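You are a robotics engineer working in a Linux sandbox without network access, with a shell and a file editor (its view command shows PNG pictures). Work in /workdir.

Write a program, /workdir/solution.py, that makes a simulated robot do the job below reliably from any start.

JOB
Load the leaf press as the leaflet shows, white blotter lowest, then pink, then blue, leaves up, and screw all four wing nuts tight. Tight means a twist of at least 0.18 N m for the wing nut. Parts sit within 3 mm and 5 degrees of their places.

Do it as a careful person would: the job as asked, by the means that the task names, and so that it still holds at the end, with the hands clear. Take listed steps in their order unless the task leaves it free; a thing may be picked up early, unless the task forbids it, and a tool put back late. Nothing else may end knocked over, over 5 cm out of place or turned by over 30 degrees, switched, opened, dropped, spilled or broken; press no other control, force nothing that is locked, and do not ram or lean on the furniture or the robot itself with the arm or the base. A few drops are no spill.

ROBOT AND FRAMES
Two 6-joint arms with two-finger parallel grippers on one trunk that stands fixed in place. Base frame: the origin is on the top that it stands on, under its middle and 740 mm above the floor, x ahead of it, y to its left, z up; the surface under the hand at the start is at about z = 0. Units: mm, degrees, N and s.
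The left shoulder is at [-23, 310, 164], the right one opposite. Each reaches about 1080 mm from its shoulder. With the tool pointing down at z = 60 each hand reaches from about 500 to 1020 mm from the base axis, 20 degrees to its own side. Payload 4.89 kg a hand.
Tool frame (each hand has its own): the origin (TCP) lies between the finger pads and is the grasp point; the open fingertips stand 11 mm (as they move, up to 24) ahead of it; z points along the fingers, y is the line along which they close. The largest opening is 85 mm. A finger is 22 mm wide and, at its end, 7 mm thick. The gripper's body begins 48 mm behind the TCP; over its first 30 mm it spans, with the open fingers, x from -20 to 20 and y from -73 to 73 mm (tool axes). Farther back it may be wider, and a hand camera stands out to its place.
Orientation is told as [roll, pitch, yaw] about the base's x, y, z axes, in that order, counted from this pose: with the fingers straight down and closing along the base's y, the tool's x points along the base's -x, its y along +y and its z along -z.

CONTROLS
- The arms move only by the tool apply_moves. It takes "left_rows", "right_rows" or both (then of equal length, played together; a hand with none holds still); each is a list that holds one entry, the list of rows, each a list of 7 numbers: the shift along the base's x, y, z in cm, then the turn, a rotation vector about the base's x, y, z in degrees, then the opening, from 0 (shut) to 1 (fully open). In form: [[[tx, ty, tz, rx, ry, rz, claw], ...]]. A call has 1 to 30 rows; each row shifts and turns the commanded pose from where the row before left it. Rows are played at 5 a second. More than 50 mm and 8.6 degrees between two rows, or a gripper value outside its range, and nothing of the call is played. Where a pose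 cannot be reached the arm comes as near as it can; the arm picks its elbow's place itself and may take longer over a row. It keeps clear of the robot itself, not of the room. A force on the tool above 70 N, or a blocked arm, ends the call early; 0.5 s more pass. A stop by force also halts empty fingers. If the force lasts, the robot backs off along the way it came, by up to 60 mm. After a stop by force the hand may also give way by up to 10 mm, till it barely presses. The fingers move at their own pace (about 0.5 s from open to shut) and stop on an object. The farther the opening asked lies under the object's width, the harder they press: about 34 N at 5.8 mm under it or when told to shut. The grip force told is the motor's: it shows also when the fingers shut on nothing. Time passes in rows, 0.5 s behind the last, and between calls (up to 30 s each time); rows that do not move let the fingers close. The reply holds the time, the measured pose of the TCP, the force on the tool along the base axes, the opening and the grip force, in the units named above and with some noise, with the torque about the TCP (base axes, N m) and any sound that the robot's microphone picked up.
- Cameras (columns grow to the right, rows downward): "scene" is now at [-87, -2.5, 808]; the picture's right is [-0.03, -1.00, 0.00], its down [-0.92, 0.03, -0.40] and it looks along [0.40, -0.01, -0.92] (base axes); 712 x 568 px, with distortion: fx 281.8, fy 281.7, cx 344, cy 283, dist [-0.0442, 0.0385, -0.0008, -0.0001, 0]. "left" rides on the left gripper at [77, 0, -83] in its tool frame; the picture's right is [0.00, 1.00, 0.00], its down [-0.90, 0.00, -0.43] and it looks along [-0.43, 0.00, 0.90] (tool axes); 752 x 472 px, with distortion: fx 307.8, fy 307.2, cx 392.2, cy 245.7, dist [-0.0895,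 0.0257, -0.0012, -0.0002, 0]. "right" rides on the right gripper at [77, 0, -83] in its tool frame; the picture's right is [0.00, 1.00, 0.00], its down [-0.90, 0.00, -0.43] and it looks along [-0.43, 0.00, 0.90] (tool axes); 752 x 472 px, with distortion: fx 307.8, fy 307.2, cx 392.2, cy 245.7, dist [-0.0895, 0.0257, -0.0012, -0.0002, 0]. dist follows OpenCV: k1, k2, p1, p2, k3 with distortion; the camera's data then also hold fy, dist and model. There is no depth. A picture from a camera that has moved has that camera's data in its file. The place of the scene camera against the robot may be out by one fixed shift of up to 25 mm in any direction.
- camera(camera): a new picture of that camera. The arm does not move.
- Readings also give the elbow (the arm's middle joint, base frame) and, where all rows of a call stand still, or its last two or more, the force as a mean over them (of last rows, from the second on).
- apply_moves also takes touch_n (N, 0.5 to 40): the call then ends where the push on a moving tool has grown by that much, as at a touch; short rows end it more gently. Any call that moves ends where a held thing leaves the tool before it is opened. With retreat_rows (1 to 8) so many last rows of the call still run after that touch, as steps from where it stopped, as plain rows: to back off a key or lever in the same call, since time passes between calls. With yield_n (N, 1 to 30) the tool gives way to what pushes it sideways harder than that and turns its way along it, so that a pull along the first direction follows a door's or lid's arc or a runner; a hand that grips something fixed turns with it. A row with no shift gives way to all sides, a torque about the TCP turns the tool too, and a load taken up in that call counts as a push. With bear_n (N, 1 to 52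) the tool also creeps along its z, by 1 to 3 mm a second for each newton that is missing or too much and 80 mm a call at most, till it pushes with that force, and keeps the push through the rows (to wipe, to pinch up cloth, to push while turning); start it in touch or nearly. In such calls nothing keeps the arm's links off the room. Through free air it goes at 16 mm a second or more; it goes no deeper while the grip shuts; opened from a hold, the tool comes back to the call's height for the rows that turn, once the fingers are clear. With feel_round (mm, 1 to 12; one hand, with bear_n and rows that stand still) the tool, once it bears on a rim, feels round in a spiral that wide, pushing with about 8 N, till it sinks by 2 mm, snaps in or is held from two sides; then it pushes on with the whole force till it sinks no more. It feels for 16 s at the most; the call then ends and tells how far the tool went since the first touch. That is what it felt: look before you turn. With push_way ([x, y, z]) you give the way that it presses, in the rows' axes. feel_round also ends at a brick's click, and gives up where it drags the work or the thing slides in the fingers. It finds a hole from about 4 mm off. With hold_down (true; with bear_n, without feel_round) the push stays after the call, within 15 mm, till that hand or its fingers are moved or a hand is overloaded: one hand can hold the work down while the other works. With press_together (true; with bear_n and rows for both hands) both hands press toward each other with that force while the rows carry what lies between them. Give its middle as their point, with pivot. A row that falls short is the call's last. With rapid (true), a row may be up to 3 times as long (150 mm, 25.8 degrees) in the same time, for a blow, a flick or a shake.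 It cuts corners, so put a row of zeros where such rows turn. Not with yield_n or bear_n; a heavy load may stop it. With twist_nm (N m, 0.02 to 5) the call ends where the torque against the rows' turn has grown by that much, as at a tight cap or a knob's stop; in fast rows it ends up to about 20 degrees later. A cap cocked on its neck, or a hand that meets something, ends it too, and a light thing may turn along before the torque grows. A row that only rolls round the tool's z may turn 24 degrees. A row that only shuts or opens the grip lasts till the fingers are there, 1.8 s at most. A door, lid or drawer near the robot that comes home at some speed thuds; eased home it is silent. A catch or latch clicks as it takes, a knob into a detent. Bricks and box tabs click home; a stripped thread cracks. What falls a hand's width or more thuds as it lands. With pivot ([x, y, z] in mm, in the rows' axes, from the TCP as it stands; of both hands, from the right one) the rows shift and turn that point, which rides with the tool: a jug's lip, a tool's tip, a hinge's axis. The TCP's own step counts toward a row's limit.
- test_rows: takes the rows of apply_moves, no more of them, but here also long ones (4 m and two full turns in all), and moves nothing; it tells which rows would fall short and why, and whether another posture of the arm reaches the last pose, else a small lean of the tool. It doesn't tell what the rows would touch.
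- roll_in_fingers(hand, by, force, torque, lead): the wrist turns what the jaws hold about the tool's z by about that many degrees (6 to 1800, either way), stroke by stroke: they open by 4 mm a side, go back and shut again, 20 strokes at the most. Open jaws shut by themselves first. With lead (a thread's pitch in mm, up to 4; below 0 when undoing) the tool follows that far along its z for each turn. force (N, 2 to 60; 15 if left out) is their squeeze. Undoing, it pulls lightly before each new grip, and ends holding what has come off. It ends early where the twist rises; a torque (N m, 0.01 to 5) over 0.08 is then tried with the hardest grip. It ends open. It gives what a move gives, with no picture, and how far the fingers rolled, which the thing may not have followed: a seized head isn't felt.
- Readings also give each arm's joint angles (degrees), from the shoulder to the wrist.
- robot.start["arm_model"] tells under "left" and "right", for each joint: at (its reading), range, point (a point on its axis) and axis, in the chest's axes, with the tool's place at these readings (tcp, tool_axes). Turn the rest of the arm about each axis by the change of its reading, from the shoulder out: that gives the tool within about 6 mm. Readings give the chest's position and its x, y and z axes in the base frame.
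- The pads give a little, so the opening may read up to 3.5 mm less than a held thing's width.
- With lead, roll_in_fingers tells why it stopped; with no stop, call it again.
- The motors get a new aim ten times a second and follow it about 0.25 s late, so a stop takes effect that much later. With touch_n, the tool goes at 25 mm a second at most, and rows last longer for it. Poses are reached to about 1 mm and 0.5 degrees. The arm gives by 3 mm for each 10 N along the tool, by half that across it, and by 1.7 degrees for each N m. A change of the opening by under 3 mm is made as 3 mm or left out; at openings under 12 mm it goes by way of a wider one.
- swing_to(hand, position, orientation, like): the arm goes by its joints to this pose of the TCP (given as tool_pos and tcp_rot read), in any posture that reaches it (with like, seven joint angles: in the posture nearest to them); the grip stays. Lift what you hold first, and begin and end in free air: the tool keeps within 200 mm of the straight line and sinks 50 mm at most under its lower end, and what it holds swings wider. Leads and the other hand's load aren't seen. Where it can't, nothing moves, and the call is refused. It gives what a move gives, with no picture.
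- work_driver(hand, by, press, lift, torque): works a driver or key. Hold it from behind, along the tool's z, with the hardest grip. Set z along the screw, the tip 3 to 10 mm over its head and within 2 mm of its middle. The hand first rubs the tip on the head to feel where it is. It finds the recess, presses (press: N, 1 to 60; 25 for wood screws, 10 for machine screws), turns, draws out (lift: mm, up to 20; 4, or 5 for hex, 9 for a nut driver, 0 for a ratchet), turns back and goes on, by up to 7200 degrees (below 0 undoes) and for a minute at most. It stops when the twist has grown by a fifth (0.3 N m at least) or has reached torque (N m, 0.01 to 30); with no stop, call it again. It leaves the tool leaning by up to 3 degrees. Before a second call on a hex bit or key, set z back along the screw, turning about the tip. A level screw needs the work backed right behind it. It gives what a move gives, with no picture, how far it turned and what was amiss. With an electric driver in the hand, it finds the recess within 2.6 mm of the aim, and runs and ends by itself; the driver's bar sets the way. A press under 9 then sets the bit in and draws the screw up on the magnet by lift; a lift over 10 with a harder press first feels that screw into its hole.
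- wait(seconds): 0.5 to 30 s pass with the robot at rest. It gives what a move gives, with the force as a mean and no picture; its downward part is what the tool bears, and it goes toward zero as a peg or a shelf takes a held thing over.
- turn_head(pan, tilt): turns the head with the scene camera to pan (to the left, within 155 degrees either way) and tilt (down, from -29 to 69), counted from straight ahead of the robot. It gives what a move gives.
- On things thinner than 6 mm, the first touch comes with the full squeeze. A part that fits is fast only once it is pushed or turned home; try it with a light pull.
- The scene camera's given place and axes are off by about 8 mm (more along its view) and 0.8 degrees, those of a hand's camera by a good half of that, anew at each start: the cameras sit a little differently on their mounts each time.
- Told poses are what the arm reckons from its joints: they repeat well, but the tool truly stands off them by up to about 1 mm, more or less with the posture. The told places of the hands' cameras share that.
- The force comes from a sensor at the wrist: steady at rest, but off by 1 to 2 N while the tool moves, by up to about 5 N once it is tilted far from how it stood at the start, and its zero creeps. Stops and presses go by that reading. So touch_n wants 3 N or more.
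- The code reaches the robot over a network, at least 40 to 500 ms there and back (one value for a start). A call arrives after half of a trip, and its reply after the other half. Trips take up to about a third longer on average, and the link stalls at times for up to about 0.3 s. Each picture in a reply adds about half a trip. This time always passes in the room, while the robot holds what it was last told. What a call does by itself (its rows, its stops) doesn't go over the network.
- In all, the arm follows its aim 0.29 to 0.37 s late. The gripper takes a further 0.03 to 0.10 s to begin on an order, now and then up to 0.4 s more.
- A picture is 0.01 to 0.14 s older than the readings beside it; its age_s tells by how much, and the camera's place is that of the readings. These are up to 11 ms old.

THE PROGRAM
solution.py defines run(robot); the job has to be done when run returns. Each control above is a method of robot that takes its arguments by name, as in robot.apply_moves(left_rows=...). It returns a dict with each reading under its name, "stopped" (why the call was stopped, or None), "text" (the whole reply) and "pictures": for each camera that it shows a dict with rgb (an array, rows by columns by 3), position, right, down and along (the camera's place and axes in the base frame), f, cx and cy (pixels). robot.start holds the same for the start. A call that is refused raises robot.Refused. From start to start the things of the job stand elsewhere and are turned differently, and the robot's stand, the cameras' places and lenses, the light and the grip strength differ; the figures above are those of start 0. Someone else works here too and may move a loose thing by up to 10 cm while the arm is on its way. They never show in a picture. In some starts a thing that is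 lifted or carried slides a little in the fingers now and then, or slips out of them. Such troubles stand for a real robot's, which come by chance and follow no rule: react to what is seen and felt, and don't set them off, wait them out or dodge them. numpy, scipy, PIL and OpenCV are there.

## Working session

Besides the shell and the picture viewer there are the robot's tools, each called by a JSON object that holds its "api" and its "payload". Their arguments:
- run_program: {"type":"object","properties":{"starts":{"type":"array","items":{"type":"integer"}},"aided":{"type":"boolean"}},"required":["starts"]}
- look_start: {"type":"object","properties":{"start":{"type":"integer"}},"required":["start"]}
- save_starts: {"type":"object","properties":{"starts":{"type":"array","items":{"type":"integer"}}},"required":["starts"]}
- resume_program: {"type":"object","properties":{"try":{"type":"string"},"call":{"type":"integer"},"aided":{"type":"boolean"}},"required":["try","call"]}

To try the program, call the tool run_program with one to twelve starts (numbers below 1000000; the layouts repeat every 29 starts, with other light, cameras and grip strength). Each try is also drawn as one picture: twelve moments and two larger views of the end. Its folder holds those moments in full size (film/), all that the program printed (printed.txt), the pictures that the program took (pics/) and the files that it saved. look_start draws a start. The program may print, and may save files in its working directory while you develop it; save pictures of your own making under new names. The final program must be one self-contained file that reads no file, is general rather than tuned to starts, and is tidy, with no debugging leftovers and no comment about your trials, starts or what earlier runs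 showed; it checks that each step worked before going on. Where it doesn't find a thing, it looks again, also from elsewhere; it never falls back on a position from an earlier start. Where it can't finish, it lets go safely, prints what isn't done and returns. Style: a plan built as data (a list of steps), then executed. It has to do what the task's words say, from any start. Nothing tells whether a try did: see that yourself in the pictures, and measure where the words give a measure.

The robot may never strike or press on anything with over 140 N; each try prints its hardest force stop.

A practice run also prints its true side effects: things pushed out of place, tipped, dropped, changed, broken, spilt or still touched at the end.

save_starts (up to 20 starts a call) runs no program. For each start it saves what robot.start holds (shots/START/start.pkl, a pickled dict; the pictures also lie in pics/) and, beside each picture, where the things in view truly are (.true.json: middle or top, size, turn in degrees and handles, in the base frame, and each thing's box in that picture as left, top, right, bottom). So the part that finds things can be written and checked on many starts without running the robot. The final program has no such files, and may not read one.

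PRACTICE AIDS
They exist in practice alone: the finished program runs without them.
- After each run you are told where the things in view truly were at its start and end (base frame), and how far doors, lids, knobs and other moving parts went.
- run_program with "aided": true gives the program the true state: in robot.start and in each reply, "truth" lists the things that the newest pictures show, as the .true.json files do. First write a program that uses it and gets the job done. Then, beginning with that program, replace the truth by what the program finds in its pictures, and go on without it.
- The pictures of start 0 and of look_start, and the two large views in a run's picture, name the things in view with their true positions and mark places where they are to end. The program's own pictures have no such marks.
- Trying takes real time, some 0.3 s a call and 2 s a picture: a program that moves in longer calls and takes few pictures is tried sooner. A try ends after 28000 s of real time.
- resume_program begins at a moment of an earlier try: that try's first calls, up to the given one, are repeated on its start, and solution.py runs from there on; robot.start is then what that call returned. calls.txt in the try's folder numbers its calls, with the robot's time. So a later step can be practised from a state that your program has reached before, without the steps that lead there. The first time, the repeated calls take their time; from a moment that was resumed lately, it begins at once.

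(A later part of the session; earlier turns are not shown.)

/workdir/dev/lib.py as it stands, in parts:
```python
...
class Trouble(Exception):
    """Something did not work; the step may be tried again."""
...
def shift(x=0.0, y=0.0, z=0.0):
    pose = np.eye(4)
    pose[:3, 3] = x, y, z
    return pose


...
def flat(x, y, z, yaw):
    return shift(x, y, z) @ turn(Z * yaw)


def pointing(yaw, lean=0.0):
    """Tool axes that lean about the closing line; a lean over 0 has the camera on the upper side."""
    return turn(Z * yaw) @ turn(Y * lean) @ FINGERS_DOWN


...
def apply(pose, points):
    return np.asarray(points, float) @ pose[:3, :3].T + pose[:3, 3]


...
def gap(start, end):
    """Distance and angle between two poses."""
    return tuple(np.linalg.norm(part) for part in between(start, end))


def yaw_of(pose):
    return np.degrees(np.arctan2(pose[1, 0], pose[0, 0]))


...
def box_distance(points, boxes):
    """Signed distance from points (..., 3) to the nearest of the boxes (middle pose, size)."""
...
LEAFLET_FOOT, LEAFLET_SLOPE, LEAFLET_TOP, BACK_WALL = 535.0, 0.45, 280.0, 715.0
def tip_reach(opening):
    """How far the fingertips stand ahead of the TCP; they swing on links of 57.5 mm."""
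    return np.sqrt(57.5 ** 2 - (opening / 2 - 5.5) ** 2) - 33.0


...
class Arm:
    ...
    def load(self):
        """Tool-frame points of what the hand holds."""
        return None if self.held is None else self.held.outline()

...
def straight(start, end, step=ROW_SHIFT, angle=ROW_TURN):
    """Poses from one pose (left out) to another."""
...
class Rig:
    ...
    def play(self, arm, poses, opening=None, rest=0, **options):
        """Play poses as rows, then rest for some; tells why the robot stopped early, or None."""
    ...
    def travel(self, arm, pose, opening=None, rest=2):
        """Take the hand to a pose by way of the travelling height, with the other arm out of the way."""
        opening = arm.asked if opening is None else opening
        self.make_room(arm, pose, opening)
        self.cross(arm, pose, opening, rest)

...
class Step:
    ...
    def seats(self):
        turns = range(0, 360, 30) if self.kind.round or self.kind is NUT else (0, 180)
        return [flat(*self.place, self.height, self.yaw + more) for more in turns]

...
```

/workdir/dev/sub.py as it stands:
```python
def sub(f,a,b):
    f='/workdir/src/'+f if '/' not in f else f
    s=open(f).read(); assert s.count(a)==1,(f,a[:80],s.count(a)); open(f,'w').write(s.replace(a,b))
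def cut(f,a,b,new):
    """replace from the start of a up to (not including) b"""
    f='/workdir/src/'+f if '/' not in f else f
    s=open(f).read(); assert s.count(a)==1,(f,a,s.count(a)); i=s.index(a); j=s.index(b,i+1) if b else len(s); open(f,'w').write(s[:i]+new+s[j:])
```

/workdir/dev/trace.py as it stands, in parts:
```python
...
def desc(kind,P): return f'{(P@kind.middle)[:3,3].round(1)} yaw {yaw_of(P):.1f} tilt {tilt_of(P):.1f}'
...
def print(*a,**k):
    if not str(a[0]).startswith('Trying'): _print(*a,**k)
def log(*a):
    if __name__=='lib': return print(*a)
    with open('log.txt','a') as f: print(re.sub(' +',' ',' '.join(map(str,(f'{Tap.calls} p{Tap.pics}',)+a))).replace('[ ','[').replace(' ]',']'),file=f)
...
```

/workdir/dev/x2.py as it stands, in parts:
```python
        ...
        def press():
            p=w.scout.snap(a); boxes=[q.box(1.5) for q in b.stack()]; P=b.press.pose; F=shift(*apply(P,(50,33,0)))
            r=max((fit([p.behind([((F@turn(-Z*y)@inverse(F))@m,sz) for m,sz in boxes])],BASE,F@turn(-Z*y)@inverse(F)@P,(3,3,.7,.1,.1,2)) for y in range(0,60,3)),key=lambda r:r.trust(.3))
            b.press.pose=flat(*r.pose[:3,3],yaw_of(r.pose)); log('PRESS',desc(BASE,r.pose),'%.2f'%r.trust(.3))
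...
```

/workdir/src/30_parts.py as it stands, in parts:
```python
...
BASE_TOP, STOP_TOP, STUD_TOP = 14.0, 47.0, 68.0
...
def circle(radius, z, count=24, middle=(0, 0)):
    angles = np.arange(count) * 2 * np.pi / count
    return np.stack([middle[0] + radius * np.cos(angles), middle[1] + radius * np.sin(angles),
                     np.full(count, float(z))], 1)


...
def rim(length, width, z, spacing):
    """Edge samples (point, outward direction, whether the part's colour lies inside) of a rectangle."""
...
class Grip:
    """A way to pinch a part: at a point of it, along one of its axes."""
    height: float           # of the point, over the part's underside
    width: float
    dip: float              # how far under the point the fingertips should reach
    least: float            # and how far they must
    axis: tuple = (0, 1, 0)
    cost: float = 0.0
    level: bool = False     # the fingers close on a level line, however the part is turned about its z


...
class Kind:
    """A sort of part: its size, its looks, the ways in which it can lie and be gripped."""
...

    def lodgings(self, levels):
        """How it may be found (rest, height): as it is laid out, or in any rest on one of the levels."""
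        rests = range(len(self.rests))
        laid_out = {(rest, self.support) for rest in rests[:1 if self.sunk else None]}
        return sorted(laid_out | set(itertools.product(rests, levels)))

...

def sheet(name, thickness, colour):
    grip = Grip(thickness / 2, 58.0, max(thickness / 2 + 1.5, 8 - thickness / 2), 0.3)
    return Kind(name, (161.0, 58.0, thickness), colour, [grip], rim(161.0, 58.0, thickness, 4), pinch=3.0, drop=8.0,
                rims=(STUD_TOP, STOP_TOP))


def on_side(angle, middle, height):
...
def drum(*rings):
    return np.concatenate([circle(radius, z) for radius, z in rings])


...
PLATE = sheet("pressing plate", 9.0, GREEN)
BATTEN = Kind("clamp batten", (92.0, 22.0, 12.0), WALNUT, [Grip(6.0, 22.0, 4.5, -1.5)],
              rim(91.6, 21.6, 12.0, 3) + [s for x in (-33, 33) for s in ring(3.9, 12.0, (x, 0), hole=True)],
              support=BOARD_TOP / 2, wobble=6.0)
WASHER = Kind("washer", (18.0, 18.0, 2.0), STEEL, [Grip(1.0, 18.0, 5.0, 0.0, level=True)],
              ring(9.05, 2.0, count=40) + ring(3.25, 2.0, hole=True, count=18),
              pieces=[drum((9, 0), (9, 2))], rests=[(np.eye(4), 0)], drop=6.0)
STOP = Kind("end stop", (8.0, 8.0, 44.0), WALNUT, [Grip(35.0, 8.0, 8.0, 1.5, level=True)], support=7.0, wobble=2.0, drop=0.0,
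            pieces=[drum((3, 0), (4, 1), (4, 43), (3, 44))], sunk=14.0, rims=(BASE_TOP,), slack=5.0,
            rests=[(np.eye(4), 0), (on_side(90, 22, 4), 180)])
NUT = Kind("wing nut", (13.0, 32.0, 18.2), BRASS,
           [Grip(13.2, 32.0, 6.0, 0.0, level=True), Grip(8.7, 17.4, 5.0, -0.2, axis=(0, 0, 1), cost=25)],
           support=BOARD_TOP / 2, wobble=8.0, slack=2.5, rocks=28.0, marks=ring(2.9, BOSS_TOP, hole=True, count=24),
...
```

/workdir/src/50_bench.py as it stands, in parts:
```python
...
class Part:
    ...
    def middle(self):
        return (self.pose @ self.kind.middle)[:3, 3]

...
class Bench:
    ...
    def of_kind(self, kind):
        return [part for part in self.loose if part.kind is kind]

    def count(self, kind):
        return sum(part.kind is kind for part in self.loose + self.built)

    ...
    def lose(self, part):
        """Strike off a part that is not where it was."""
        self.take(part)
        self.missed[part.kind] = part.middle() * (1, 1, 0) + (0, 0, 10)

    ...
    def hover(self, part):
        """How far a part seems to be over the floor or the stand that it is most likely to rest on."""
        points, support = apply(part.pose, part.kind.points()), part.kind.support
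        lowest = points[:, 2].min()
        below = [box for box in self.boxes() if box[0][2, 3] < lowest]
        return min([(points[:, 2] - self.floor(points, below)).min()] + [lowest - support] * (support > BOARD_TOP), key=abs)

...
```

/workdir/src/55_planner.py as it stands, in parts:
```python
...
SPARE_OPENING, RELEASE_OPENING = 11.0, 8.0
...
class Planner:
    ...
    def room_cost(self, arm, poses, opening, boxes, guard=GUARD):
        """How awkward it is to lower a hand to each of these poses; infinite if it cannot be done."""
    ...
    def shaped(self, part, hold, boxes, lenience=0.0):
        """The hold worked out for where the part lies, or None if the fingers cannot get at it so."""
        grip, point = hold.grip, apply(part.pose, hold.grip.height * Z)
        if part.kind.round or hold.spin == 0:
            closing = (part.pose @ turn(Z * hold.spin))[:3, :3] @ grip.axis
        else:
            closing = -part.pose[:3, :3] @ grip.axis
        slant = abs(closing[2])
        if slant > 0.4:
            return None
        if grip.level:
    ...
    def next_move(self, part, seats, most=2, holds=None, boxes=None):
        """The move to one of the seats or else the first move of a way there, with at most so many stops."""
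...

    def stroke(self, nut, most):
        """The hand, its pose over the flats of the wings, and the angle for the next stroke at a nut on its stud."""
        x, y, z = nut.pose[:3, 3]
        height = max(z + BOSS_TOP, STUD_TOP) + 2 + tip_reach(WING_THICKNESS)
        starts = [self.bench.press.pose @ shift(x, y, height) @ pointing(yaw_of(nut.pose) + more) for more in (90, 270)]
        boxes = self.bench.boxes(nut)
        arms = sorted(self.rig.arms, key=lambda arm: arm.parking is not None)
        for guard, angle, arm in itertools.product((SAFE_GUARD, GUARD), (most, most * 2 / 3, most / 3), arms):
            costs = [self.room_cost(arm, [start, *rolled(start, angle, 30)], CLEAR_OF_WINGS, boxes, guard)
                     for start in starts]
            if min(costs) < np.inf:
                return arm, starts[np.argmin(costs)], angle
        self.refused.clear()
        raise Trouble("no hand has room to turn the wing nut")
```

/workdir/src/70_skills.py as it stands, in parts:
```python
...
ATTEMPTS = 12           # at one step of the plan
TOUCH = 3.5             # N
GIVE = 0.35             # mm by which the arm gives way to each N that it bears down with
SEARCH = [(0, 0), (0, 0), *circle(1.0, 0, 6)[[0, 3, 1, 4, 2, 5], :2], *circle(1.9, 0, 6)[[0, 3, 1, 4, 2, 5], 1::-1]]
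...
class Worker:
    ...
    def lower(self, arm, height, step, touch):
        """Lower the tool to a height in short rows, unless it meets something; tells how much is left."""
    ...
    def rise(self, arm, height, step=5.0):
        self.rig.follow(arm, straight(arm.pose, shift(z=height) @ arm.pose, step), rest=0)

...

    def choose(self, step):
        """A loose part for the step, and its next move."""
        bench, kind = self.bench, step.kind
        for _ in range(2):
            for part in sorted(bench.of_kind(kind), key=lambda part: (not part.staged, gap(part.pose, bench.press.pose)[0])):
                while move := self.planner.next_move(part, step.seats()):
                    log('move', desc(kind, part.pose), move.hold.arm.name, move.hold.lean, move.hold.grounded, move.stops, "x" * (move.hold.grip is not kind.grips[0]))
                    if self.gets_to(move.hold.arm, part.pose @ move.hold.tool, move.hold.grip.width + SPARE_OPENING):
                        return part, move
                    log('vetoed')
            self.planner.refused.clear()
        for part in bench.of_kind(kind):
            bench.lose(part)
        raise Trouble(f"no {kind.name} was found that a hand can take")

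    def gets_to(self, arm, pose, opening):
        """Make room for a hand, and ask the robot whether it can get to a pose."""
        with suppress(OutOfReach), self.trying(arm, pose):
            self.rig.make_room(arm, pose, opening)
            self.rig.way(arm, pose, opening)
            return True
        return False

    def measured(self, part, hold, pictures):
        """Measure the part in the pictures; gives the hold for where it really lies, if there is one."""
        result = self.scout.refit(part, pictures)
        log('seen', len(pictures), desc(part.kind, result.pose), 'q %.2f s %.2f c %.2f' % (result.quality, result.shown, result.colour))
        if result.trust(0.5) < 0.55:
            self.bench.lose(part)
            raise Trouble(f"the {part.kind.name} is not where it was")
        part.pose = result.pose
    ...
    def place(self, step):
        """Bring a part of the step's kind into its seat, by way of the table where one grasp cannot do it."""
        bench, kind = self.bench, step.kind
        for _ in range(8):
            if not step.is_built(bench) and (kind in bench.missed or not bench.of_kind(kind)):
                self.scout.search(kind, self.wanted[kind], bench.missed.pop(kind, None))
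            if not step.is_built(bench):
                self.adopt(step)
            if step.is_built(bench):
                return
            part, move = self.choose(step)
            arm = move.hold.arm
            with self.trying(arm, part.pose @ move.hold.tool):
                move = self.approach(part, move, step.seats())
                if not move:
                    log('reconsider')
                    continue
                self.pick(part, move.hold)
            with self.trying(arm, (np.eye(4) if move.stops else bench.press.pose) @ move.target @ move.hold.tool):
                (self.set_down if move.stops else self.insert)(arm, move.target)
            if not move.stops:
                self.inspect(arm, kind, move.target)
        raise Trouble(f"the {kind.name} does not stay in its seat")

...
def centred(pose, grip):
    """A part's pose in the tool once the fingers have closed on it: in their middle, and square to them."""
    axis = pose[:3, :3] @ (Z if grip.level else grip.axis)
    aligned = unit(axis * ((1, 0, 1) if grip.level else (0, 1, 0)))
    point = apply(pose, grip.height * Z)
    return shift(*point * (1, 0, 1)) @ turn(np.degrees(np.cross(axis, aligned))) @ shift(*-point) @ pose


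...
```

View /workdir/runs/043_start34/film.png

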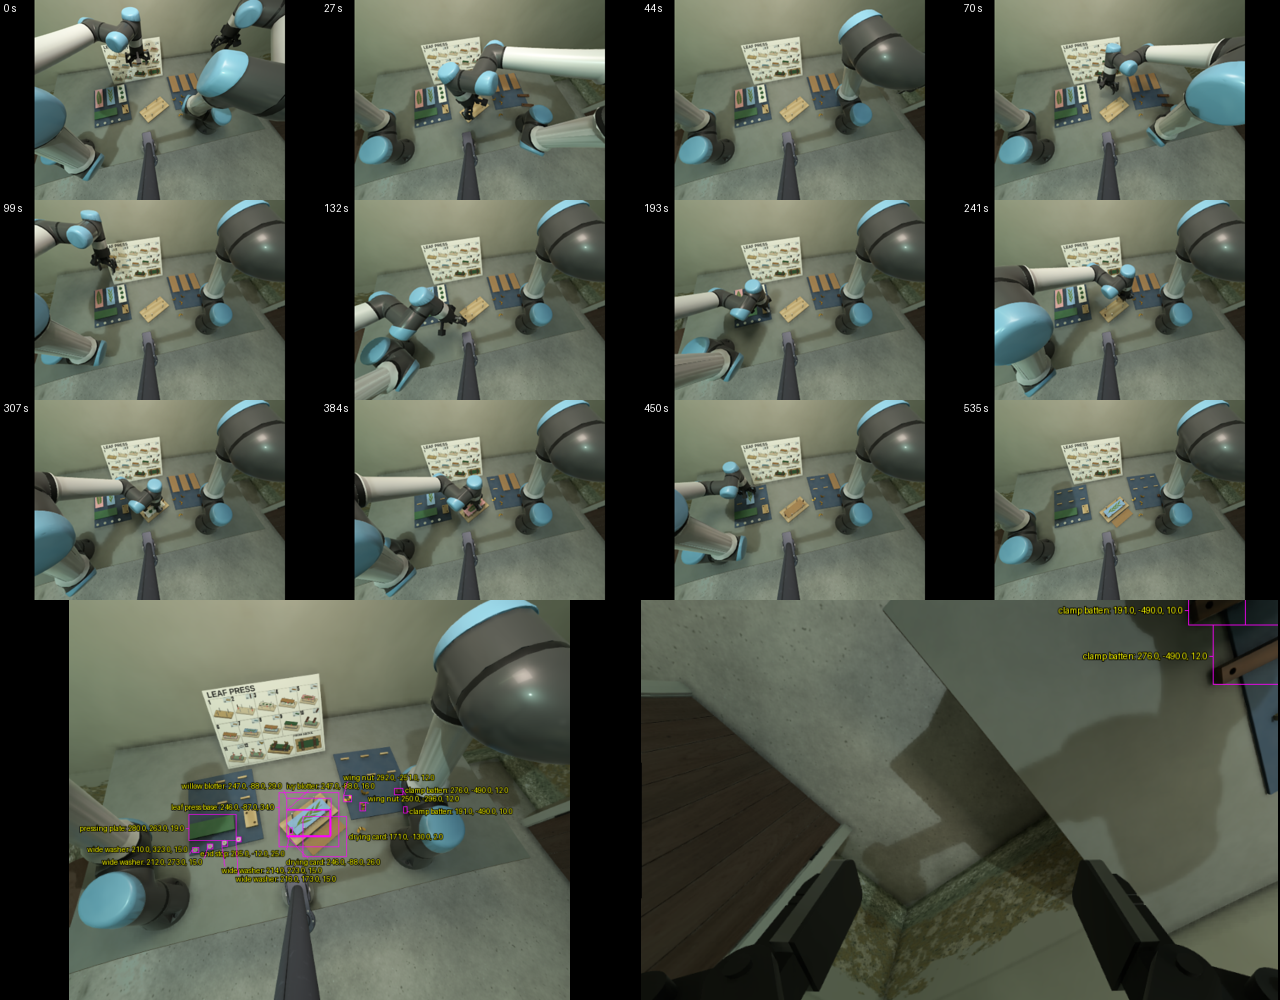

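```bash
cd /workdir && cat src/40_vision.py; cat dev/trace.py; cat dev/r2.py
```

```text
# ------------------------------------------------------------------------------------ vision

EDGE_NOISE = 0.35       # pixels
FAINT_EDGE = 3.0        # grey levels in half a pixel


def finger_boxes(opening):
    """Tool-frame boxes (middle pose, size) of the fingers and their links, a little oversize."""
    tip, side = tip_reach(opening), opening / 2
    return [(shift(0, sign * (side + y), tip - back), size) for sign in (-1, 1) for y, back, size in (
        (3.7, 19, (24, 9.5, 40)), (10, 27, (18, 12, 42)), (17, 66, (42, 36, 52)))]


def blocked(origin, points, boxes):
    """Which of the points are hidden from the origin behind one of the boxes."""
    rays = (points - origin).reshape(-1, 3).T
    hidden = np.zeros(rays.shape[1], bool)
    for middle, size in boxes:
        start, half = (origin - middle[:3, 3]) @ middle[:3, :3], np.array(size) / 2
        slowness = 1 / (middle[:3, :3].T @ rays + 1e-9)
        a, b = (-half - start)[:, None] * slowness, (half - start)[:, None] * slowness
        enter, leave = np.minimum(a, b).max(0), np.maximum(a, b).min(0)
        hidden |= (enter < leave) & (enter < 1) & (leave > 0)
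    return hidden.reshape(points.shape[:-1])


class Picture:
    """A picture with its camera's place.  A hand's picture also knows the tool's pose."""

    def __init__(self, shot, arm=None):
        self.rgb = np.float32(shot["rgb"])
        self.told = np.eye(4)
        self.told[:3] = np.stack([shot[key] for key in ("right", "down", "along", "position")], 1)
        self.focus = np.array([shot["f"], shot.get("fy", shot["f"])])
        self.centre = np.array([shot["cx"], shot["cy"]]) - 0.5
        self.lens = np.array(shot.get("dist", np.zeros(5)), float)
        self.arm = arm
        self.tool = None if arm is None else arm.pose.copy()
        self.screens = [] if arm is None else [(arm.pose @ m, size) for m, size in finger_boxes(arm.opening)]
        self.grey = self.table_colour()

    @property
    def pose(self):
        return self.told if self.arm is None else self.told @ self.arm.eye

    def behind(self, boxes):
        """The same picture, with what these boxes hide left out."""
        picture = copy.copy(self)
        picture.screens = self.screens + boxes
        return picture

    def aim(self):
        """The point of the table in the picture's middle."""
        return self.pose[:3, 3] - self.pose[:3, 2] * self.pose[2, 3] / self.pose[2, 2]

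    def raised(self, pose, height):
        """A pose moved along its line of sight till it is that much higher."""
        ray = self.pose[:3, 3] - pose[:3, 3]
        return shift(*ray * height / ray[2]) @ pose

    def project(self, points, pose=None):
        pose = self.pose if pose is None else pose
        local = (points - pose[:3, 3]) @ pose[:3, :3]
        depth = np.maximum(local[..., 2], 1.0)
        x, y = local[..., 0] / depth, local[..., 1] / depth
        k1, k2, p1, p2, _ = self.lens
        square = np.minimum(x * x + y * y, 4.0)
        radial = 1 + square * (k1 + k2 * square)
        return self.centre + self.focus * np.stack([x * radial + 2 * p1 * x * y + p2 * (square + 2 * x * x),
                                                    y * radial + p1 * (square + 2 * y * y) + 2 * p2 * x * y], -1)

    def shows(self, points):
        pixels = self.project(points)
        inside = ((pixels > 5) & (pixels < np.array(self.rgb.shape[1::-1]) - 6)).all(-1)
        return inside & ~blocked(self.pose[:3, 3], points, self.screens)

    def colours(self, pixels):
        pixels = np.float32(pixels)
        return cv2.remap(self.rgb, pixels[..., 0], pixels[..., 1], cv2.INTER_LINEAR, borderMode=cv2.BORDER_REPLICATE)

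    @staticmethod
    def raw_tint(colours):
        red, green, blue = np.moveaxis(np.log(np.maximum(colours, 0) + 4), -1, 0)
        return np.stack([red - green, blue - green, green], -1)

    def tint(self, colours):
        return self.raw_tint(colours) - self.grey

    def table_colour(self):
        """The tint of the bare table, which shows the camera's colour cast and exposure."""
        points = plane_grid((270, 0), (280, 800), 8.0, 0.0)
        tints = self.raw_tint(self.colours(self.project(points)))[self.shows(points)]
        known = getattr(self.arm, "grey", None)
        grey = np.array([-0.07, -0.11, np.log(120)]) if known is None else known.copy()
        for reach in (0.12, 0.08, 0.06, 0.05) if known is None else (0.05,):
            near = tints[(np.linalg.norm(tints[:, :2] - grey[:2], axis=1) < reach) & (tints[:, 2] > np.log(45))]
            if len(near) > 60:
                grey[2] = np.percentile(near[:, 2], 60)
                grey[:2] = np.median(near[:, :2], 0) if known is None else grey[:2]
        return grey

    def plan_view(self, colour, points):
        """How much each point of a grid has a colour, and whether it can be seen."""
        seen = self.shows(points)
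        return np.float32(colour.likeness(self.tint(self.colours(self.project(points)))) * seen), np.float32(seen)


def plane_grid(middle, reach, step, z):
    """Level points, with x along the columns and y along the rows."""
    x, y = (m + step * np.arange(-int(r / step), int(r / step) + 1) for m, r in zip(middle, np.broadcast_to(reach, 2)))
    return np.stack([*np.meshgrid(x, y), np.full((len(y), len(x)), float(z))], -1)


# -- searching by colour and shape

def stencil(kind, pose, eye, z, cells):
    """Masks of a part and of its surroundings, as a view from the eye casts them on the level z."""
    step, half, band = np.linalg.norm(kind.size) / cells, int(0.7 * cells), cells // 18
    body = np.zeros((2 * half + 1,) * 2, np.uint8)
    middle = (pose @ kind.middle)[:2, 3]
    for piece in kind.pieces:
        points = apply(pose, piece[piece[:, 2] == kind.size[2]] if len(kind.edges) else piece)
        cast = eye + (points - eye) * ((z - eye[2]) / (points[:, 2:] - eye[2]))
        hull = cv2.convexHull(np.int32(((cast[:, :2] - middle) / step + half) * 16 + 0.5))
        cv2.fillConvexPoly(body, hull, 1, shift=4)
    kernel = np.ones((2 * band + 1,) * 2, np.uint8)
    around = cv2.dilate(body, kernel) - body
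    if min(kind.size[:2]) > 40:
        body -= cv2.erode(body, kernel)         # leaves cover a blotter's middle
    return np.float32(body / body.sum()), np.float32(around / around.sum())


def match(picture, kind, attitude, place, yaws, cells, slack):
    """The best (score, yaw, place) of a part near a place, on a grid of so many cells to its length."""
    step = np.linalg.norm(kind.size) / cells
    like, seen = picture.plan_view(kind.colour, plane_grid(place[:2], (int(0.7 * cells) + slack + 0.5) * step,
                                                           step, place[2]))
    trials = []
    for yaw in yaws:
        masks = stencil(kind, flat(place[0], place[1], 0, yaw) @ attitude, picture.pose[:3, 3], place[2], cells)
        body, around = (cv2.matchTemplate(like, mask, cv2.TM_CCORR) for mask in masks)
        if not seen.all():
            body /= np.maximum(cv2.matchTemplate(seen, masks[0], cv2.TM_CCORR), 0.7)
            around /= np.maximum(cv2.matchTemplate(seen, masks[1], cv2.TM_CCORR), 0.3)
        _, score, _, at = cv2.minMaxLoc(body - 0.7 * around)
        trials.append((score, yaw, place + np.array([at[0] - slack, at[1] - slack, 0]) * step))
    return max(trials, key=lambda trial: trial[0])


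def peaks_of(scores, grid, spacing, least, most):
    """The highest peaks (score, point) of scores on a grid, before the leaflet."""
    peaks = np.argwhere((scores == ndimage.maximum_filter(scores, int(spacing) | 1)) & (scores > least)
                        & (grid[..., 0] < LEAFLET_FOOT - 10))
    return sorted(((scores[tuple(at)], grid[tuple(at)]) for at in peaks), key=lambda peak: -peak[0])[:most]


def spot_washers(picture, middle, reach, support):
    """Washers have the table's colour, so they are found by their two round edges."""
    step = 0.9
    grid = plane_grid(middle[:2], reach, step, support + WASHER.size[2])
    light = cv2.GaussianBlur(np.log(picture.colours(picture.project(grid)).mean(-1) + 20), (0, 0), 0.7)
    slope = cv2.Sobel(light, cv2.CV_32F, 1, 0) + 1j * cv2.Sobel(light, cv2.CV_32F, 0, 1)
    direction = slope ** 2 / (np.abs(slope) ** 2 + 0.15 ** 2) * picture.shows(grid)
    offsets = plane_grid((0, 0), 12, step, 0) @ (1, 1j, 0)
    rings = [np.exp(-(np.abs(offsets) - radius) ** 2 / 0.8) for radius in (9.0, 3.25)]
    radial = np.exp(2j * np.angle(offsets)) * (0.7 * rings[0] / rings[0].sum() + 0.3 * rings[1] / rings[1].sum())
    scores = sum(cv2.filter2D(np.float32(part(direction)), -1, np.float32(part(radial))) for part in (np.real, np.imag))
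    return [(score, shift(x, y, support)) for score, (x, y, _) in peaks_of(scores, grid, 20, 0.3, 10)]


def spot(picture, kind, middle, reach, rest, support):
    """Rough poses (score, pose) of parts of one kind in a picture, within reach of a place."""
    if kind is WASHER:
        return spot_washers(picture, middle, reach, support)
    attitude, period = kind.rests[rest]
    attitude = shift(z=support) @ attitude
    kind = kind.look(attitude)
    z = apply(attitude, kind.edges[:1, :3] if len(kind.edges) else kind.points())[:, 2].mean()
    width = min(max(kind.size[1], 10), 60)
    step = max(width / 10, 1.5)
    grid = plane_grid(middle[:2], reach, step, z)
    blurred = cv2.GaussianBlur(picture.plan_view(kind.colour, grid)[0], (0, 0), 0.35 * width / step)
    blurred -= 0.7 * cv2.GaussianBlur(blurred, (0, 0), 0.9 * width / step)
    found = []
    for _, place in peaks_of(blurred, grid, 1.2 * width / step, 0.09, 10 if period else 30):
        score, yaw, place = match(picture, kind, attitude, place, range(0, period or 1, 12), 36, 15)
        if score > 0.2:
            yaws = yaw + np.arange(-6, 7, 2) if period else [0]
            score, yaw, place = match(picture, kind, attitude, place, yaws, 72, 5)
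        if score > 0.25:
            found.append((score, flat(place[0], place[1], 0, yaw) @ attitude))
    return apart(kind, found)


def apart(kind, found):
    """The best of scored poses (score, pose, ...) that do not stand for one and the same part."""
    kept = []
    for entry in sorted(found, key=lambda entry: -entry[0]):
        if not any(overlap(kind, entry[1], kind, other[1]) for other in kept):
            kept.append(entry)
    return kept


def overlap(kind, pose, other_kind, other_pose):
    """Whether, seen from above, a part's middle lies so near another part that both cannot be there."""
    middle, other = pose @ kind.middle, other_pose @ other_kind.middle
    point = np.append(middle[:2, 3], other[2, 3])
    return box_distance(point, [(other, other_kind.size)]) < min(max(min(kind.size[:2]) / 2 - 1, 6), 12)


# -- fitting a part to the edges in pictures

def expected_edges(picture, kind, pose):
    """Part-frame points on edges that the picture should show, their normals in it, and their flags."""
    if len(kind.edges):
        return drawn_edges(picture, kind.edges, pose)
    outline = outline_edges(picture, kind, pose)
    if len(kind.marks) and unit(picture.pose[:3, 3] - pose[:3, 3]) @ pose[:3, 2] > 0.65:
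        return [np.concatenate(pair) for pair in zip(outline, drawn_edges(picture, kind.marks, pose))]
    return outline


def drawn_edges(picture, samples, pose):
    points, outward = samples[:, :3], samples[:, 3:6]
    pixels, beside, outside = (picture.project(apply(pose, points + 0.1 * step))
                               for step in (0, np.cross(Z, outward), outward))
    normals = unit(beside - pixels)[:, ::-1] * (1, -1)
    return points, normals * np.sign(((outside - pixels) * normals).sum(1))[:, None], samples[:, 6]


def outline_edges(picture, kind, pose):
    hulls, samples = [], []
    for owner, piece in enumerate(kind.pieces):
        pixels = picture.project(apply(pose, piece))
        order = cv2.convexHull(np.float32(pixels), returnPoints=False)[:, 0]
        a, b = pixels[order], pixels[np.roll(order, -1)]
        normals = unit(b - a)[:, ::-1] * (1, -1)
        hulls.append((a, normals))
        ends = np.concatenate([[0], np.cumsum(np.linalg.norm(b - a, axis=1))])
        places = np.linspace(0, ends[-1], max(16, int(ends[-1] / 2.2)), endpoint=False)
        side = np.searchsorted(ends, places, "right") - 1
        share = ((places - ends[side]) / np.diff(ends)[side])[:, None]
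        points = piece[order[side]] * (1 - share) + piece[np.roll(order, -1)[side]] * share
        samples.append(np.column_stack([points, normals[side], np.full(len(side), owner)]))
    samples = np.concatenate(samples)
    pixels = picture.project(apply(pose, samples[:, :3]))
    free = samples[:, 2] > (kind.sunk + 4 if kind.open_below else -1)
    for owner, (a, normals) in enumerate(hulls):
        free &= (samples[:, 5] == owner) | (((pixels[:, None] - a) * normals).sum(-1).max(1) > 0.7)
    return samples[free, :3], samples[free, 3:5], np.full(free.sum(), 2)


@dataclass
class Sighting:
    """Where points of a part were found in a picture, each across its edge."""
    picture: Picture
    points: np.ndarray
    pixels: np.ndarray
    normals: np.ndarray
    coloured: np.ndarray
    weights: np.ndarray     # faint edges count less
    sought: int
    total: int

    def misses(self, pose, camera=None):
        return ((self.picture.project(apply(pose, self.points), camera) - self.pixels) * self.normals).sum(1)


def sight(picture, kind, pose, reach):
    """Search across each expected edge, up to so many pixels away, for the real one."""
    points, normals, flags = expected_edges(picture, kind, pose)
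    total = len(points)
    usable = picture.shows(apply(pose, points)) & ((flags > 0) | (reach < 3))
    points, normals, flags = points[usable], normals[usable], flags[usable]
    pixels = picture.project(apply(pose, points))
    if len(points) == 0:
        return Sighting(picture, points, pixels, normals, flags, flags, 0, total)
    offsets = np.arange(-reach - 2.5, reach + 2.6, 0.5)
    line = pixels[:, None] + offsets[:, None] * normals[:, None]
    sideways = (normals[:, ::-1] * (1, -1))[:, None]
    profile = sum(picture.colours(line + k * sideways) for k in (-0.8, 0, 0.8)) / 3
    light = (profile @ (0.3, 0.59, 0.11))[..., None]
    slope = np.linalg.norm(ndimage.gaussian_filter1d(light + 0.6 * (profile - light), 1.3, axis=1, order=1), axis=-1)
    like = kind.colour.likeness(picture.tint(profile))
    before, here, after = slope[:, 3:-5], slope[:, 4:-4], slope[:, 5:-3]
    inner, outer, offsets = like[:, :-8], like[:, 8:], offsets[4:-4]
    contrast = here / (light[:, 4:-4, 0] + 25)
    score = (np.sqrt(np.minimum(contrast, 0.25)) * np.exp(-0.5 * (offsets / (0.8 * reach)) ** 2)
             * np.where(flags[:, None] > 0, 0.25 + inner, 1)
             * (1 - np.where(flags[:, None] > 1, 0.8, 0.3 * flags[:, None]) * outer))
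    score *= (here >= before) & (here > after) & (contrast > 0.012)
    at = np.arange(len(points)), score.argmax(1)
    between_steps = 0.25 * (before - after)[at] / np.minimum((before - 2 * here + after)[at], -1e-6)
    found = score[at] > 0
    pixels = pixels + (offsets[at[1]] + between_steps)[:, None] * normals
    columns = points, pixels, normals, np.where(flags > 0, inner[at], 1), here[at] / np.hypot(here[at], FAINT_EDGE)
    return Sighting(picture, *(column[found] for column in columns), len(points), total)


def robust_solve(misses, step, spread, scale, rounds=3):
    """Gauss-Newton on a step that makes the misses small; spread is its prior, scale a tolerable miss."""
    for _ in range(rounds):
        now = misses(step)
        slopes = np.stack([misses(step + 0.01 * axis) - now for axis in np.eye(len(step))], 1) / 0.01
        weights = 1 / (1 + (now / scale) ** 2) ** 2 / max(scale, 2 * EDGE_NOISE) ** 2
        prior = np.diag(1 / np.square(spread))
        step = step - np.linalg.solve((slopes.T * weights) @ slopes + prior, (slopes.T * weights) @ now + prior @ step)
    return step


@dataclass
class Fit:
    pose: np.ndarray
    quality: float          # the share of the sought edges that lie where they should
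    shown: float            # the share of the part's edges that could be sought
    colour: float           # how far the part has its kind's colour along them
    sightings: list
    step: np.ndarray        # from the pose with which it began

    def trust(self, shown=0.7):
        return self.quality * min(1, self.shown / shown) * min(1, self.colour / 0.55)


def fit(pictures, kind, pose, spread, axes=None, reaches=(6, 4, 2.5, 2), guess=(0, 0, 0, 0, 0, 0)):
    """Refine a part's pose.

    spread: how far it may be off, along and about axes at the part's middle.  guess: where the search begins.
    """
    frame = (np.eye(4) if axes is None else axes).copy()
    frame[:3, 3] = (pose @ kind.middle)[:3, 3]
    local = inverse(frame) @ pose
    step = np.array(guess, float)
    pose = frame @ nudge(step) @ local
    for reach in reaches:
        sightings = [sight(picture, kind, pose, reach) for picture in pictures]

        def misses(trial):
            moved = frame @ nudge(trial) @ local
            return np.concatenate([s.misses(moved) * s.weights for s in sightings])
        step = robust_solve(misses, step, spread, max(reach / 3, 0.7))
        pose = frame @ nudge(step) @ local
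    close = [np.abs(s.misses(pose)) < 0.9 for s in sightings]
    return Fit(pose, min(c.sum() / max(s.sought, 1) for c, s in zip(close, sightings)),
               max(s.sought / max(s.total, 1) for s in sightings),
               min(s.coloured[c].mean() if c.any() else 0 for c, s in zip(close, sightings)), sightings, step)


def detect(picture, kind, middle, reach, levels=()):
    """Fits (trust, pose, fit) of the parts of one kind that a picture shows near a place."""
    found = []
    for rest, support in kind.lodgings(levels):
        for score, pose in spot(picture, kind, middle, reach, rest, support):
            wobble = kind.wobble
            result = fit([picture], kind.look(pose), pose, (4, 4, 5, wobble, wobble, 6))
            found.append((result.trust() * min(1, score / 0.35), result.pose, result))
    return sorted((entry for entry in found if entry[0] > 0.3), key=lambda entry: -entry[0])

# ---- development only
import re, pickle, time, os, sys, traceback
np.set_printoptions(suppress=True, precision=1, linewidth=200)
def desc(kind,P): return f'{(P@kind.middle)[:3,3].round(1)} yaw {yaw_of(P):.1f} tilt {tilt_of(P):.1f}'
class Tap:
    calls=0; clock=0; pics=0; shots=[]; real=Counter(); t0=time.time()
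    def __init__(s,r): s.r=r; s.start=r.start; s.Refused=r.Refused
    def __getattr__(s,n):
        f=getattr(s.r,n)
        def g(**k):
            t=time.time(); out=f(**k); Tap.real[n]+=time.time()-t; Tap.calls+=1; Tap.clock=out.get('clock',Tap.clock)
            if n=='apply_moves':
                with open('moves.pkl','ab') as h: pickle.dump((Tap.calls,k,[a.pose for a in Tap.rig.arms],{x:out[x] for x in out if x not in('pictures','text','truth')}),h)
            if n=='camera':
                Tap.pics+=1; a=[a for a in Tap.rig.arms if a.name==k['camera']][0]
                Tap.shots.append((a.pose,a.opening,{k:v for k,v in out['pictures'][a.name].items() if k!='rgb'})); pickle.dump(Tap.shots,open('pics.pkl','wb'))
            return out
        return g
_print=print
def print(*a,**k):
    if not str(a[0]).startswith('Trying'): _print(*a,**k)
def log(*a):
    if __name__=='lib': return print(*a)
    with open('log.txt','a') as f: print(re.sub(' +',' ',' '.join(map(str,(f'{Tap.calls} p{Tap.pics}',)+a))).replace('[ ','[').replace(' ]',']'),file=f)
def crashed(w):
    t=traceback.extract_tb(sys.exc_info()[2]); m=repr(sys.exc_info()[1])[:200]+' @ '+' '.join(f'{f.name}:{f.lineno}' for f in t[2:]); log('CRASH',m); print(m); save(w,'end')
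def save(w,name):
    r=w.rig.robot; w.rig.robot=None; rep=w.rig.reply; w.rig.reply=None
    names={id(v):k for k,v in globals().items() if isinstance(v,Kind)}
    st=dict(arms=[{k:(v if k!='held' or v is None else (names[id(v.kind)],v.pose,v.width,v.origin)) for k,v in a.__dict__.items()} for a in w.rig.arms],
        bench={k:v for k,v in w.bench.__dict__.items() if k in('stands','sums','boards')},
        parts={k:[(names[id(p.kind)],p.pose) for p in v] for k,v in dict(loose=w.bench.loose,built=w.bench.built,press=[w.bench.press] if w.bench.press else []).items()},calls=Tap.calls,pics=Tap.pics)
    st['bench']['sums']=np.float32(st['bench']['sums'])
    pickle.dump(st,open(name+'.pkl','wb')); w.rig.robot=r; w.rig.reply=rep
    log(f'{Tap.clock:.0f}s saved',name)
def restore(robot,path):
    st=pickle.load(open(path,'rb')); G=globals(); start=robot.start
    robot.start=pickle.load(open('/workdir/shots/0/start.pkl','rb')); w=Worker(robot,Counter(step.kind for step in PLAN if step.kind and step.skill is not Worker.tighten)); robot.start=start
    for a,d in zip(w.rig.arms,st['arms']):
        a.__dict__.update(d)
        if a.held: a.held=Part(G[a.held[0]],*a.held[1:])
    w.bench.__dict__.update(st['bench']); P={k:[Part(G[n],p) for n,p in v] for k,v in st['parts'].items()}
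    w.bench.loose,w.bench.built,w.bench.press=P['loose'],P['built'],(P['press']+[None])[0]
    Tap.calls=st['calls']; Tap.rig=w.rig
    if start and 'left_tool_pos' in start: w.rig.note(dict(start,stopped=None))
    return w
def why_short(rig,arm,goal):
    o=rig.other(arm); q=arm.solve(goal)
    t=rig.robot.test_rows(**{arm.name+'_rows':[rows_of(arm.pose,[goal],arm.asked)]})['text']
    log('SHORT',arm.name,goal[:3,3],*between(arm.pose,goal),'q',arm.joints,'other',o.joints,'own',None if q is None else arm.clearance(np.array([q,arm.joints]),arm.opening,o.capsules(o.joints))[0],' '.join(t.split())[:330])
    with open('/workdir/dev/shorts.txt','a') as f: _print(repr((arm.name,arm.joints.tolist(),o.joints.tolist(),None if q is None else q.tolist(),arm.opening,' '.join(t.split())[:330])),file=f)
def run(robot):
    w=restore(Tap(robot),glob.glob('/workdir/runs/%s*/s%d.pkl'%(FROM,STEP0))[0]); steps(w,STEP0,STEP1)
```

```bash
cd /workdir
grep -l "left the tool" runs/*/log.txt | while read f; do echo $f; grep -B0 "left the tool" $f | cut -c1-70; grep "slipped out" $f | cut -c1-100; done; cat dev/viz.py | head -60; ls runs | tail -30
```

```text
runs/029_start3/log.txt
522 p138 stopped: stopped in row 16 (left hand): the held thing left t
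522 p138 stroke 0 162 15.1 0.9 [1.5 0.3 -0.2] 0.005 0.030 stopped in r
runs/030_start3/log.txt
510 p3 stopped: stopped in row 2 (left hand): the held thing left the 
--
529 p4 stopped: stopped in row 15 (left hand): the held thing left the
529 p4 stroke 10 grip 31.9 28.3 [1.2 0.6 -0.2] tip 69.7 59.5 [-3.5 0.2
runs/042_start0/log.txt
224 p50 stopped: stopped in row 21 (left hand): the held thing left th
--
238 p53 stopped: stopped in row 2 (left hand): the held thing left the
224 p50 TROUBLE the pink blotter slipped out of the left hand
runs/043_start31/log.txt
800 p148 stopped: stopped in row 20 (right hand): the held thing left 
800 p148 TROUBLE the wing nut slipped out of the right hand
runs/043_start34/log.txt
318 p71 stopped: stopped in row 22 (right hand): the held thing left t
318 p71 TROUBLE the drying card slipped out of the right hand
import sys,pickle,time,json; sys.path.insert(0,'/workdir/dev')
from lib import *
import lib; lib.log=lambda *a: None
np.set_printoptions(suppress=True,precision=2,linewidth=170)
def tile(pic,kind,f,out=300,pad=10,text=''):
    uv=pic.project(apply(f.pose,kind.points())); c=(uv.min(0)+uv.max(0))/2; h=(uv.max(0)-uv.min(0)).max()/2+pad; s=out/2/h
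    M=np.float32([[s,0,out/2-s*c[0]],[0,s,out/2-s*c[1]]]); im=cv2.warpAffine(np.uint8(255*(pic.rgb[...,::-1]/255)**.7),M,(out,out),flags=cv2.INTER_CUBIC)
    P,_,_=expected_edges(pic,kind,f.pose)
    for q in pic.project(apply(f.pose,P)): cv2.circle(im,tuple(np.int32((q-c)*s*4+out*2)),4,(0,0,255),-1,shift=2)
    for sg in f.sightings:
        if sg.picture is pic:
            for q in sg.pixels: cv2.circle(im,tuple(np.int32((q-c)*s*4+out*2)),3,(0,255,0),-1,shift=2)
    cv2.putText(im,f'{text} q{f.quality:.2f} s{f.shown:.2f} c{f.colour:.2f}',(2,12),0,.42,(0,255,255),1)
    return im
def sheet_of(tiles,n=6,name='view/a.png'):
    tiles=list(tiles); tiles+=[tiles[0]*0]*(-len(tiles)%n)
    cv2.imwrite('/workdir/'+name,np.vstack([np.hstack(tiles[i:i+n]) for i in range(0,len(tiles),n)]))
def desc(kind,P): return f'{(P@kind.middle)[:3,3].round(1)} yaw {yaw_of(P):.1f} tilt {tilt_of(P):.1f}'
def survey_pics(s):
    f,truth=pickle.load(open('/workdir/dev/truth.pkl','rb'))[s]
    D=pickle.load(open('/workdir/'+f,'rb')); st=pickle.load(open(f'/workdir/shots/{s}/start.pkl','rb'))
    A={n:Arm(n,st) for n in('left','right')}; P=[]
    for tag,h,rd,p,_ in D:
        if h=='scene': continue
        p=dict(p); p['rgb']=cv2.imdecode(p['rgb'],1); A[h].read(rd); P.append(Picture(p,A[h]))
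    return P,A,truth,st
021_start2
021_start3
022_start2
022_start3
023_start3
024_start3
025_start3
026_start3
027_start3
028_start2
028_start3
029_start2
029_start3
030_start3
031_start3
032_start3
033_start4
034_start4
035_start4
036_start4
037_start4
038_start4
039_start4
040_start3
040_start4
041_start2
042_start0
042_start2
043_start31
043_start34
```

```bash
cd /workdir && cat dev/sub.py && cat > /tmp/e.py <<'E'
from sub import *
# grips at a point
sub('src/30_parts.py','''    height: float           # of the point, over the part's underside
''','''    point: tuple
''')
sub('src/30_parts.py','''def sheet(name, thickness, colour):
    grip = Grip(thickness / 2, 58.0, max(thickness / 2 + 1.5, 8 - thickness / 2), 0.3)
    return Kind(name, (161.0, 58.0, thickness), colour, [grip], rim(161.0, 58.0, thickness, 4), pinch=3.0, drop=8.0,
                rims=(STUD_TOP, STOP_TOP))
''','''def sheet(name, thickness, colour):
    dip = max(thickness / 2 + 1.5, 8 - thickness / 2)
    grips = [Grip((x, 0, thickness / 2), 58.0, dip, 0.3, cost=2 * abs(x)) for x in (0, 28, -28, 58, -58)]
    return Kind(name, (161.0, 58.0, thickness), colour, grips, rim(161.0, 58.0, thickness, 4), pinch=3.0, drop=8.0,
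                rims=(STUD_TOP, STOP_TOP))
''')
sub('src/30_parts.py','''WALNUT, [Grip(6.0, 22.0, 4.5, -1.5)],
''','''WALNUT,
              [Grip((x, 0, 6.0), 22.0, 4.5, -1.5, cost=2 * abs(x)) for x in (0, 26, -26)],
''')
sub('src/30_parts.py','Grip(1.0, 18.0,','Grip((0, 0, 1.0), 18.0,')
sub('src/30_parts.py','[Grip(35.0, 8.0, 8.0, 1.5, level=True)], support=7.0, wobble=2.0, drop=0.0,\n            ','[Grip((0, 0, 35.0), 8.0, 8.0, 1.5, level=True)],\n            support=7.0, wobble=2.0, drop=0.0, ')
sub('src/30_parts.py','''pieces=[drum((3, 0), (4, 1), (4, 43), (3, 44))], sunk=14.0, rims=(BASE_TOP,), slack=5.0,
            rests=''','''sunk=14.0, rims=(BASE_TOP,), slack=5.0,
            pieces=[drum((3, 0), (4, 1), (4, 43), (3, 44))], rests=''')
sub('src/30_parts.py','[Grip(13.2, 32.0, 6.0, 0.0, level=True), Grip(8.7, 17.4,','[Grip((0, 0, 13.2), 32.0, 6.0, 0.0, level=True),\n            Grip((0, 0, 8.7), 17.4,')
sub('src/55_planner.py','apply(part.pose, hold.grip.height * Z)','apply(part.pose, hold.grip.point)')
sub('src/70_skills.py','apply(pose, grip.height * Z)','apply(pose, grip.point)')
sub('src/30_parts.py','''    def lodgings(self, levels):''','''    def bearings(self):
        """Closely spaced points on which it may rest."""
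        if self.size[0] < 50:
            return self.points()
        x, y = (np.linspace(-side / 2, side / 2, int(side / 5) + 2) for side in self.size[:2])
        return np.array(list(itertools.product(x, y, [0])))

    def lodgings(self, levels):''')
sub('src/50_bench.py','''        points, support = apply(part.pose, part.kind.points()), part.kind.support
''','''        points, support = apply(part.pose, part.kind.bearings()), part.kind.support
''')
sub('src/55_planner.py','''    def stroke(self, nut, most):''','''    def clear_ways(self, part, boxes):
        """Level shifts along which a part can slide freely, with its pose after each; the most room at the end first."""
        bench, points = self.bench, apply(part.pose, part.kind.bearings())
        limits = np.maximum(bench.floor(points, boxes), points[:, 2].min()) + 2
        lying = part.pose if part.kind.size[0] < 50 else flat(*part.pose[:3, 3], yaw_of(part.pose))
        upright = [(shift(z=-middle[2, 3]) @ middle, size) for middle, size in boxes]
        found = []
        for heading in circle(10.0, 0, 16):
            for way in itertools.takewhile(lambda way: np.all(bench.floor(points + way, boxes) < limits),
                                           np.outer(range(1, 13), heading)):
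                ends = apply(shift(*way) @ lying, part.kind.bearings())
                floor = bench.floor(ends, boxes)
                room = min(box_distance(ends * (1, 1, 0), upright).min(), 30) - 2 * np.ptp(floor)
                if np.linalg.norm(way) > 25 and 60 < ends[:, 0].min() and ends[:, 0].max() < LEAFLET_FOOT - 30:
                    pose = shift(*way[:2], (floor - ends[:, 2]).max()) @ lying
                    found.append((room - 0.1 * np.linalg.norm(way), way, pose))
        return [entry[1:] for entry in sorted(found, key=lambda entry: -entry[0])]

    def drag(self, part, seats):
        """For a part that no fingers get round: a hand, its pose on the part, and the shift that frees the part."""
        boxes = self.bench.boxes(part)
        if part.kind.size[0] < 50:
            tops = [np.append(part.middle()[:2], apply(part.pose, part.kind.points())[:, 2].max())]
        else:
            tops = apply(part.pose, [(grip.point[0], 0, part.kind.size[2]) for grip in part.kind.grips])
        starts = [(arm, shift(*top) @ pointing(yaw_of(part.pose) + yaw, lean) @ shift(z=-tip_reach(0)), abs(lean) + 20 * rank)
                  for (rank, top), arm, yaw, lean in itertools.product(
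                      enumerate(tops), self.rig.arms, range(0, 360, 90), (0, 15, -15))]
        costs = [more + self.room_cost(arm, [shift(z=4) @ pose], 0, boxes) for arm, pose, more in starts]
        starts = [starts[index][:2] for index in np.argsort(costs)[:8] if costs[index] < np.inf]
        fallback = None
        for way, end in self.clear_ways(part, boxes)[:30:3] if starts else []:
            drags = ((arm, pose, way) for arm, pose in starts if self.room_cost(
                arm, [shift(z=4) @ step for step in straight(pose, shift(*way) @ pose, 20)], 0, boxes) < np.inf)
            drag = next(drags, None)
            if drag and self.next_move(Part(part.kind, end), seats, 1, boxes=boxes):
                return drag
            fallback = fallback or drag
        return fallback

    def stroke(self, nut, most):''')
cut('src/70_skills.py','''    def choose(self, step):''','''    def gets_to(''','''    def choose(self, step):
        """A loose part for the step and its next move, or None."""
        for _ in range(1 + bool(self.planner.refused)):
            for part in self.bench.at_hand(step.kind):
                while move := self.planner.next_move(part, step.seats()):
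                    log('move', desc(part.kind, part.pose), move.hold.arm.name, move.hold.lean, move.hold.grounded, move.stops, "x" * (move.hold.grip is not part.kind.grips[0]))
                    if self.gets_to(move.hold.arm, part.pose @ move.hold.tool, move.hold.grip.width + SPARE_OPENING):
                        return part, move
                    log('vetoed')
            self.planner.refused.clear()
        return None

    def drag_free(self, step):
        """Set the shut fingers on a part that cannot be taken where it lies, and drag it into the open."""
        rig, bench = self.rig, self.bench
        for part in bench.at_hand(step.kind):
            while drag := self.planner.drag(part, step.seats()):
                arm, pose, way = drag
                log('DRAG', desc(part.kind, part.pose), arm.name, way)
                if self.gets_to(arm, shift(z=20) @ pose, 0):
                    bench.lose(part)
                    rig.travel(arm, shift(z=20) @ pose, 0)
                    self.lower(arm, pose[2, 3] - 8, 2, TOUCH)
                    rig.play(arm, [arm.pose] * 2 + straight(arm.pose, shift(*way) @ arm.pose, 6), rest=1, bear_n=DRAG_PUSH)
                    return self.rise(arm, 20)
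        for part in bench.of_kind(step.kind):
            bench.lose(part)
        raise Trouble(f"no {step.kind.name} was found that a hand can take")

''')
sub('src/70_skills.py','''            part, move = self.choose(step)
            arm =''','''            if not (choice := self.choose(step)):
                self.drag_free(step)
                continue
            part, move = choice
            arm =''')
sub('src/70_skills.py','''TOUCH = 3.5             # N
''','''TOUCH, DRAG_PUSH = 3.5, 6.0     # N
''')
sub('src/50_bench.py','''    def count(self, kind):''','''    def at_hand(self, kind):
        """The loose parts of a kind: first those that are on their way, then the nearest to the press."""
        return sorted(self.of_kind(kind), key=lambda part: (not part.staged, gap(part.pose, self.press.pose)[0]))

    def count(self, kind):''')
E
dev/py /tmp/e.py; python3 - <<'E'
import json,glob
print(json.load(open(glob.glob('/workdir/shots/0/pics/*scene*true.json')[0]))[:3] if glob.glob('/workdir/shots/0/pics/*scene*true.json') else glob.glob('/workdir/shots/0/**',recursive=True))
E
```

```text
def sub(f,a,b):
    f='/workdir/src/'+f if '/' not in f else f
    s=open(f).read(); assert s.count(a)==1,(f,a[:80],s.count(a)); open(f,'w').write(s.replace(a,b))
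def cut(f,a,b,new):
    """replace from the start of a up to (not including) b"""
    f='/workdir/src/'+f if '/' not in f else f
    s=open(f).read(); assert s.count(a)==1,(f,a,s.count(a)); i=s.index(a); j=s.index(b,i+1) if b else len(s); open(f,'w').write(s[:i]+new+s[j:])Traceback (most recent call last):
  File "<stdin>", line 2, in <module>
KeyError: slice(None, 3, None)
```

```bash
cd /workdir && python3 - <<'E'
import json,glob
d=json.load(open(glob.glob('/workdir/shots/0/pics/*scene*true.json')[0]))
print(d.keys()); print(str(d)[:1200])
E
git log --oneline 2>/dev/null | head -3; ls; ls dev | head -80
```

```text
dict_keys(['time_s', 'things'])
{'time_s': 0.0, 'things': [{'name': 'leaf press base', 'centre': [257.0, -84.0, 34.0], 'size': [204.0, 104.0, 68.0], 'yaw': 55.0, 'tilt': 0, 'foot_top_z': [0.0, 68.0], 'box': [327, 254, 401, 315]}, {'name': 'end stop', 'centre': [259.0, 133.0, 29.0], 'size': [8.0, 8.0, 44.0], 'yaw': -94.0, 'tilt': 0, 'foot_top_z': [7.0, 51.0], 'box': [289, 277, 294, 285]}, {'name': 'ivy blotter', 'centre': [422.0, 144.0, 16.0], 'size': [161.0, 58.0, 3.0], 'yaw': -4.0, 'tilt': 0, 'foot_top_z': [14.0, 17.0], 'box': [279, 217, 303, 260]}, {'name': 'drying card', 'centre': [425.0, -458.0, 16.0], 'size': [161.0, 58.0, 4.0], 'yaw': 0.0, 'tilt': 0, 'foot_top_z': [14.0, 18.0], 'box': [460, 213, 488, 255]}, {'name': 'fern blotter', 'centre': [434.0, 319.0, 16.0], 'size': [161.0, 58.0, 3.0], 'yaw': -4.0, 'tilt': 0, 'foot_top_z': [14.0, 17.0], 'box': [225, 215, 252, 258]}, {'name': 'drying card', 'centre': [425.0, -282.0, 16.0], 'size': [161.0, 58.0, 4.0], 'yaw': 0.0, 'tilt': 0, 'foot_top_z': [14.0, 18.0], 'box': [409, 214, 434, 256]}, {'name': 'willow blotter', 'centre': [428.0, 232.0, 16.0], 'size': [161.0, 58.0, 3.0], 'yaw': -4.0, 'tilt': 0, 'foot_top_z':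 [14.0, 17.0], 'box': [252, 216, 277, 259]}, {'name'
__pycache__
dev
pics
runs
shots
solution.py
src
start0
view
build.sh
cal.py
cal_left.pkl
cal_right.pkl
d8.pkl
e1.py
e2.py
e3.py
e4.py
e5.py
e6.py
fitcol.py
guard.py
guard2.py
kin0.py
layouts.pkl
lg.sh
lib.py
mini.py
mk_truth.py
off.py
ov.py
ov2.py
plan_test.py
py
r1.py
r2.py
res.sh
shorts.txt
sub.py
trace.py
tri.py
truth.pkl
viz.py
x1.py
x2.py
x3.py
```

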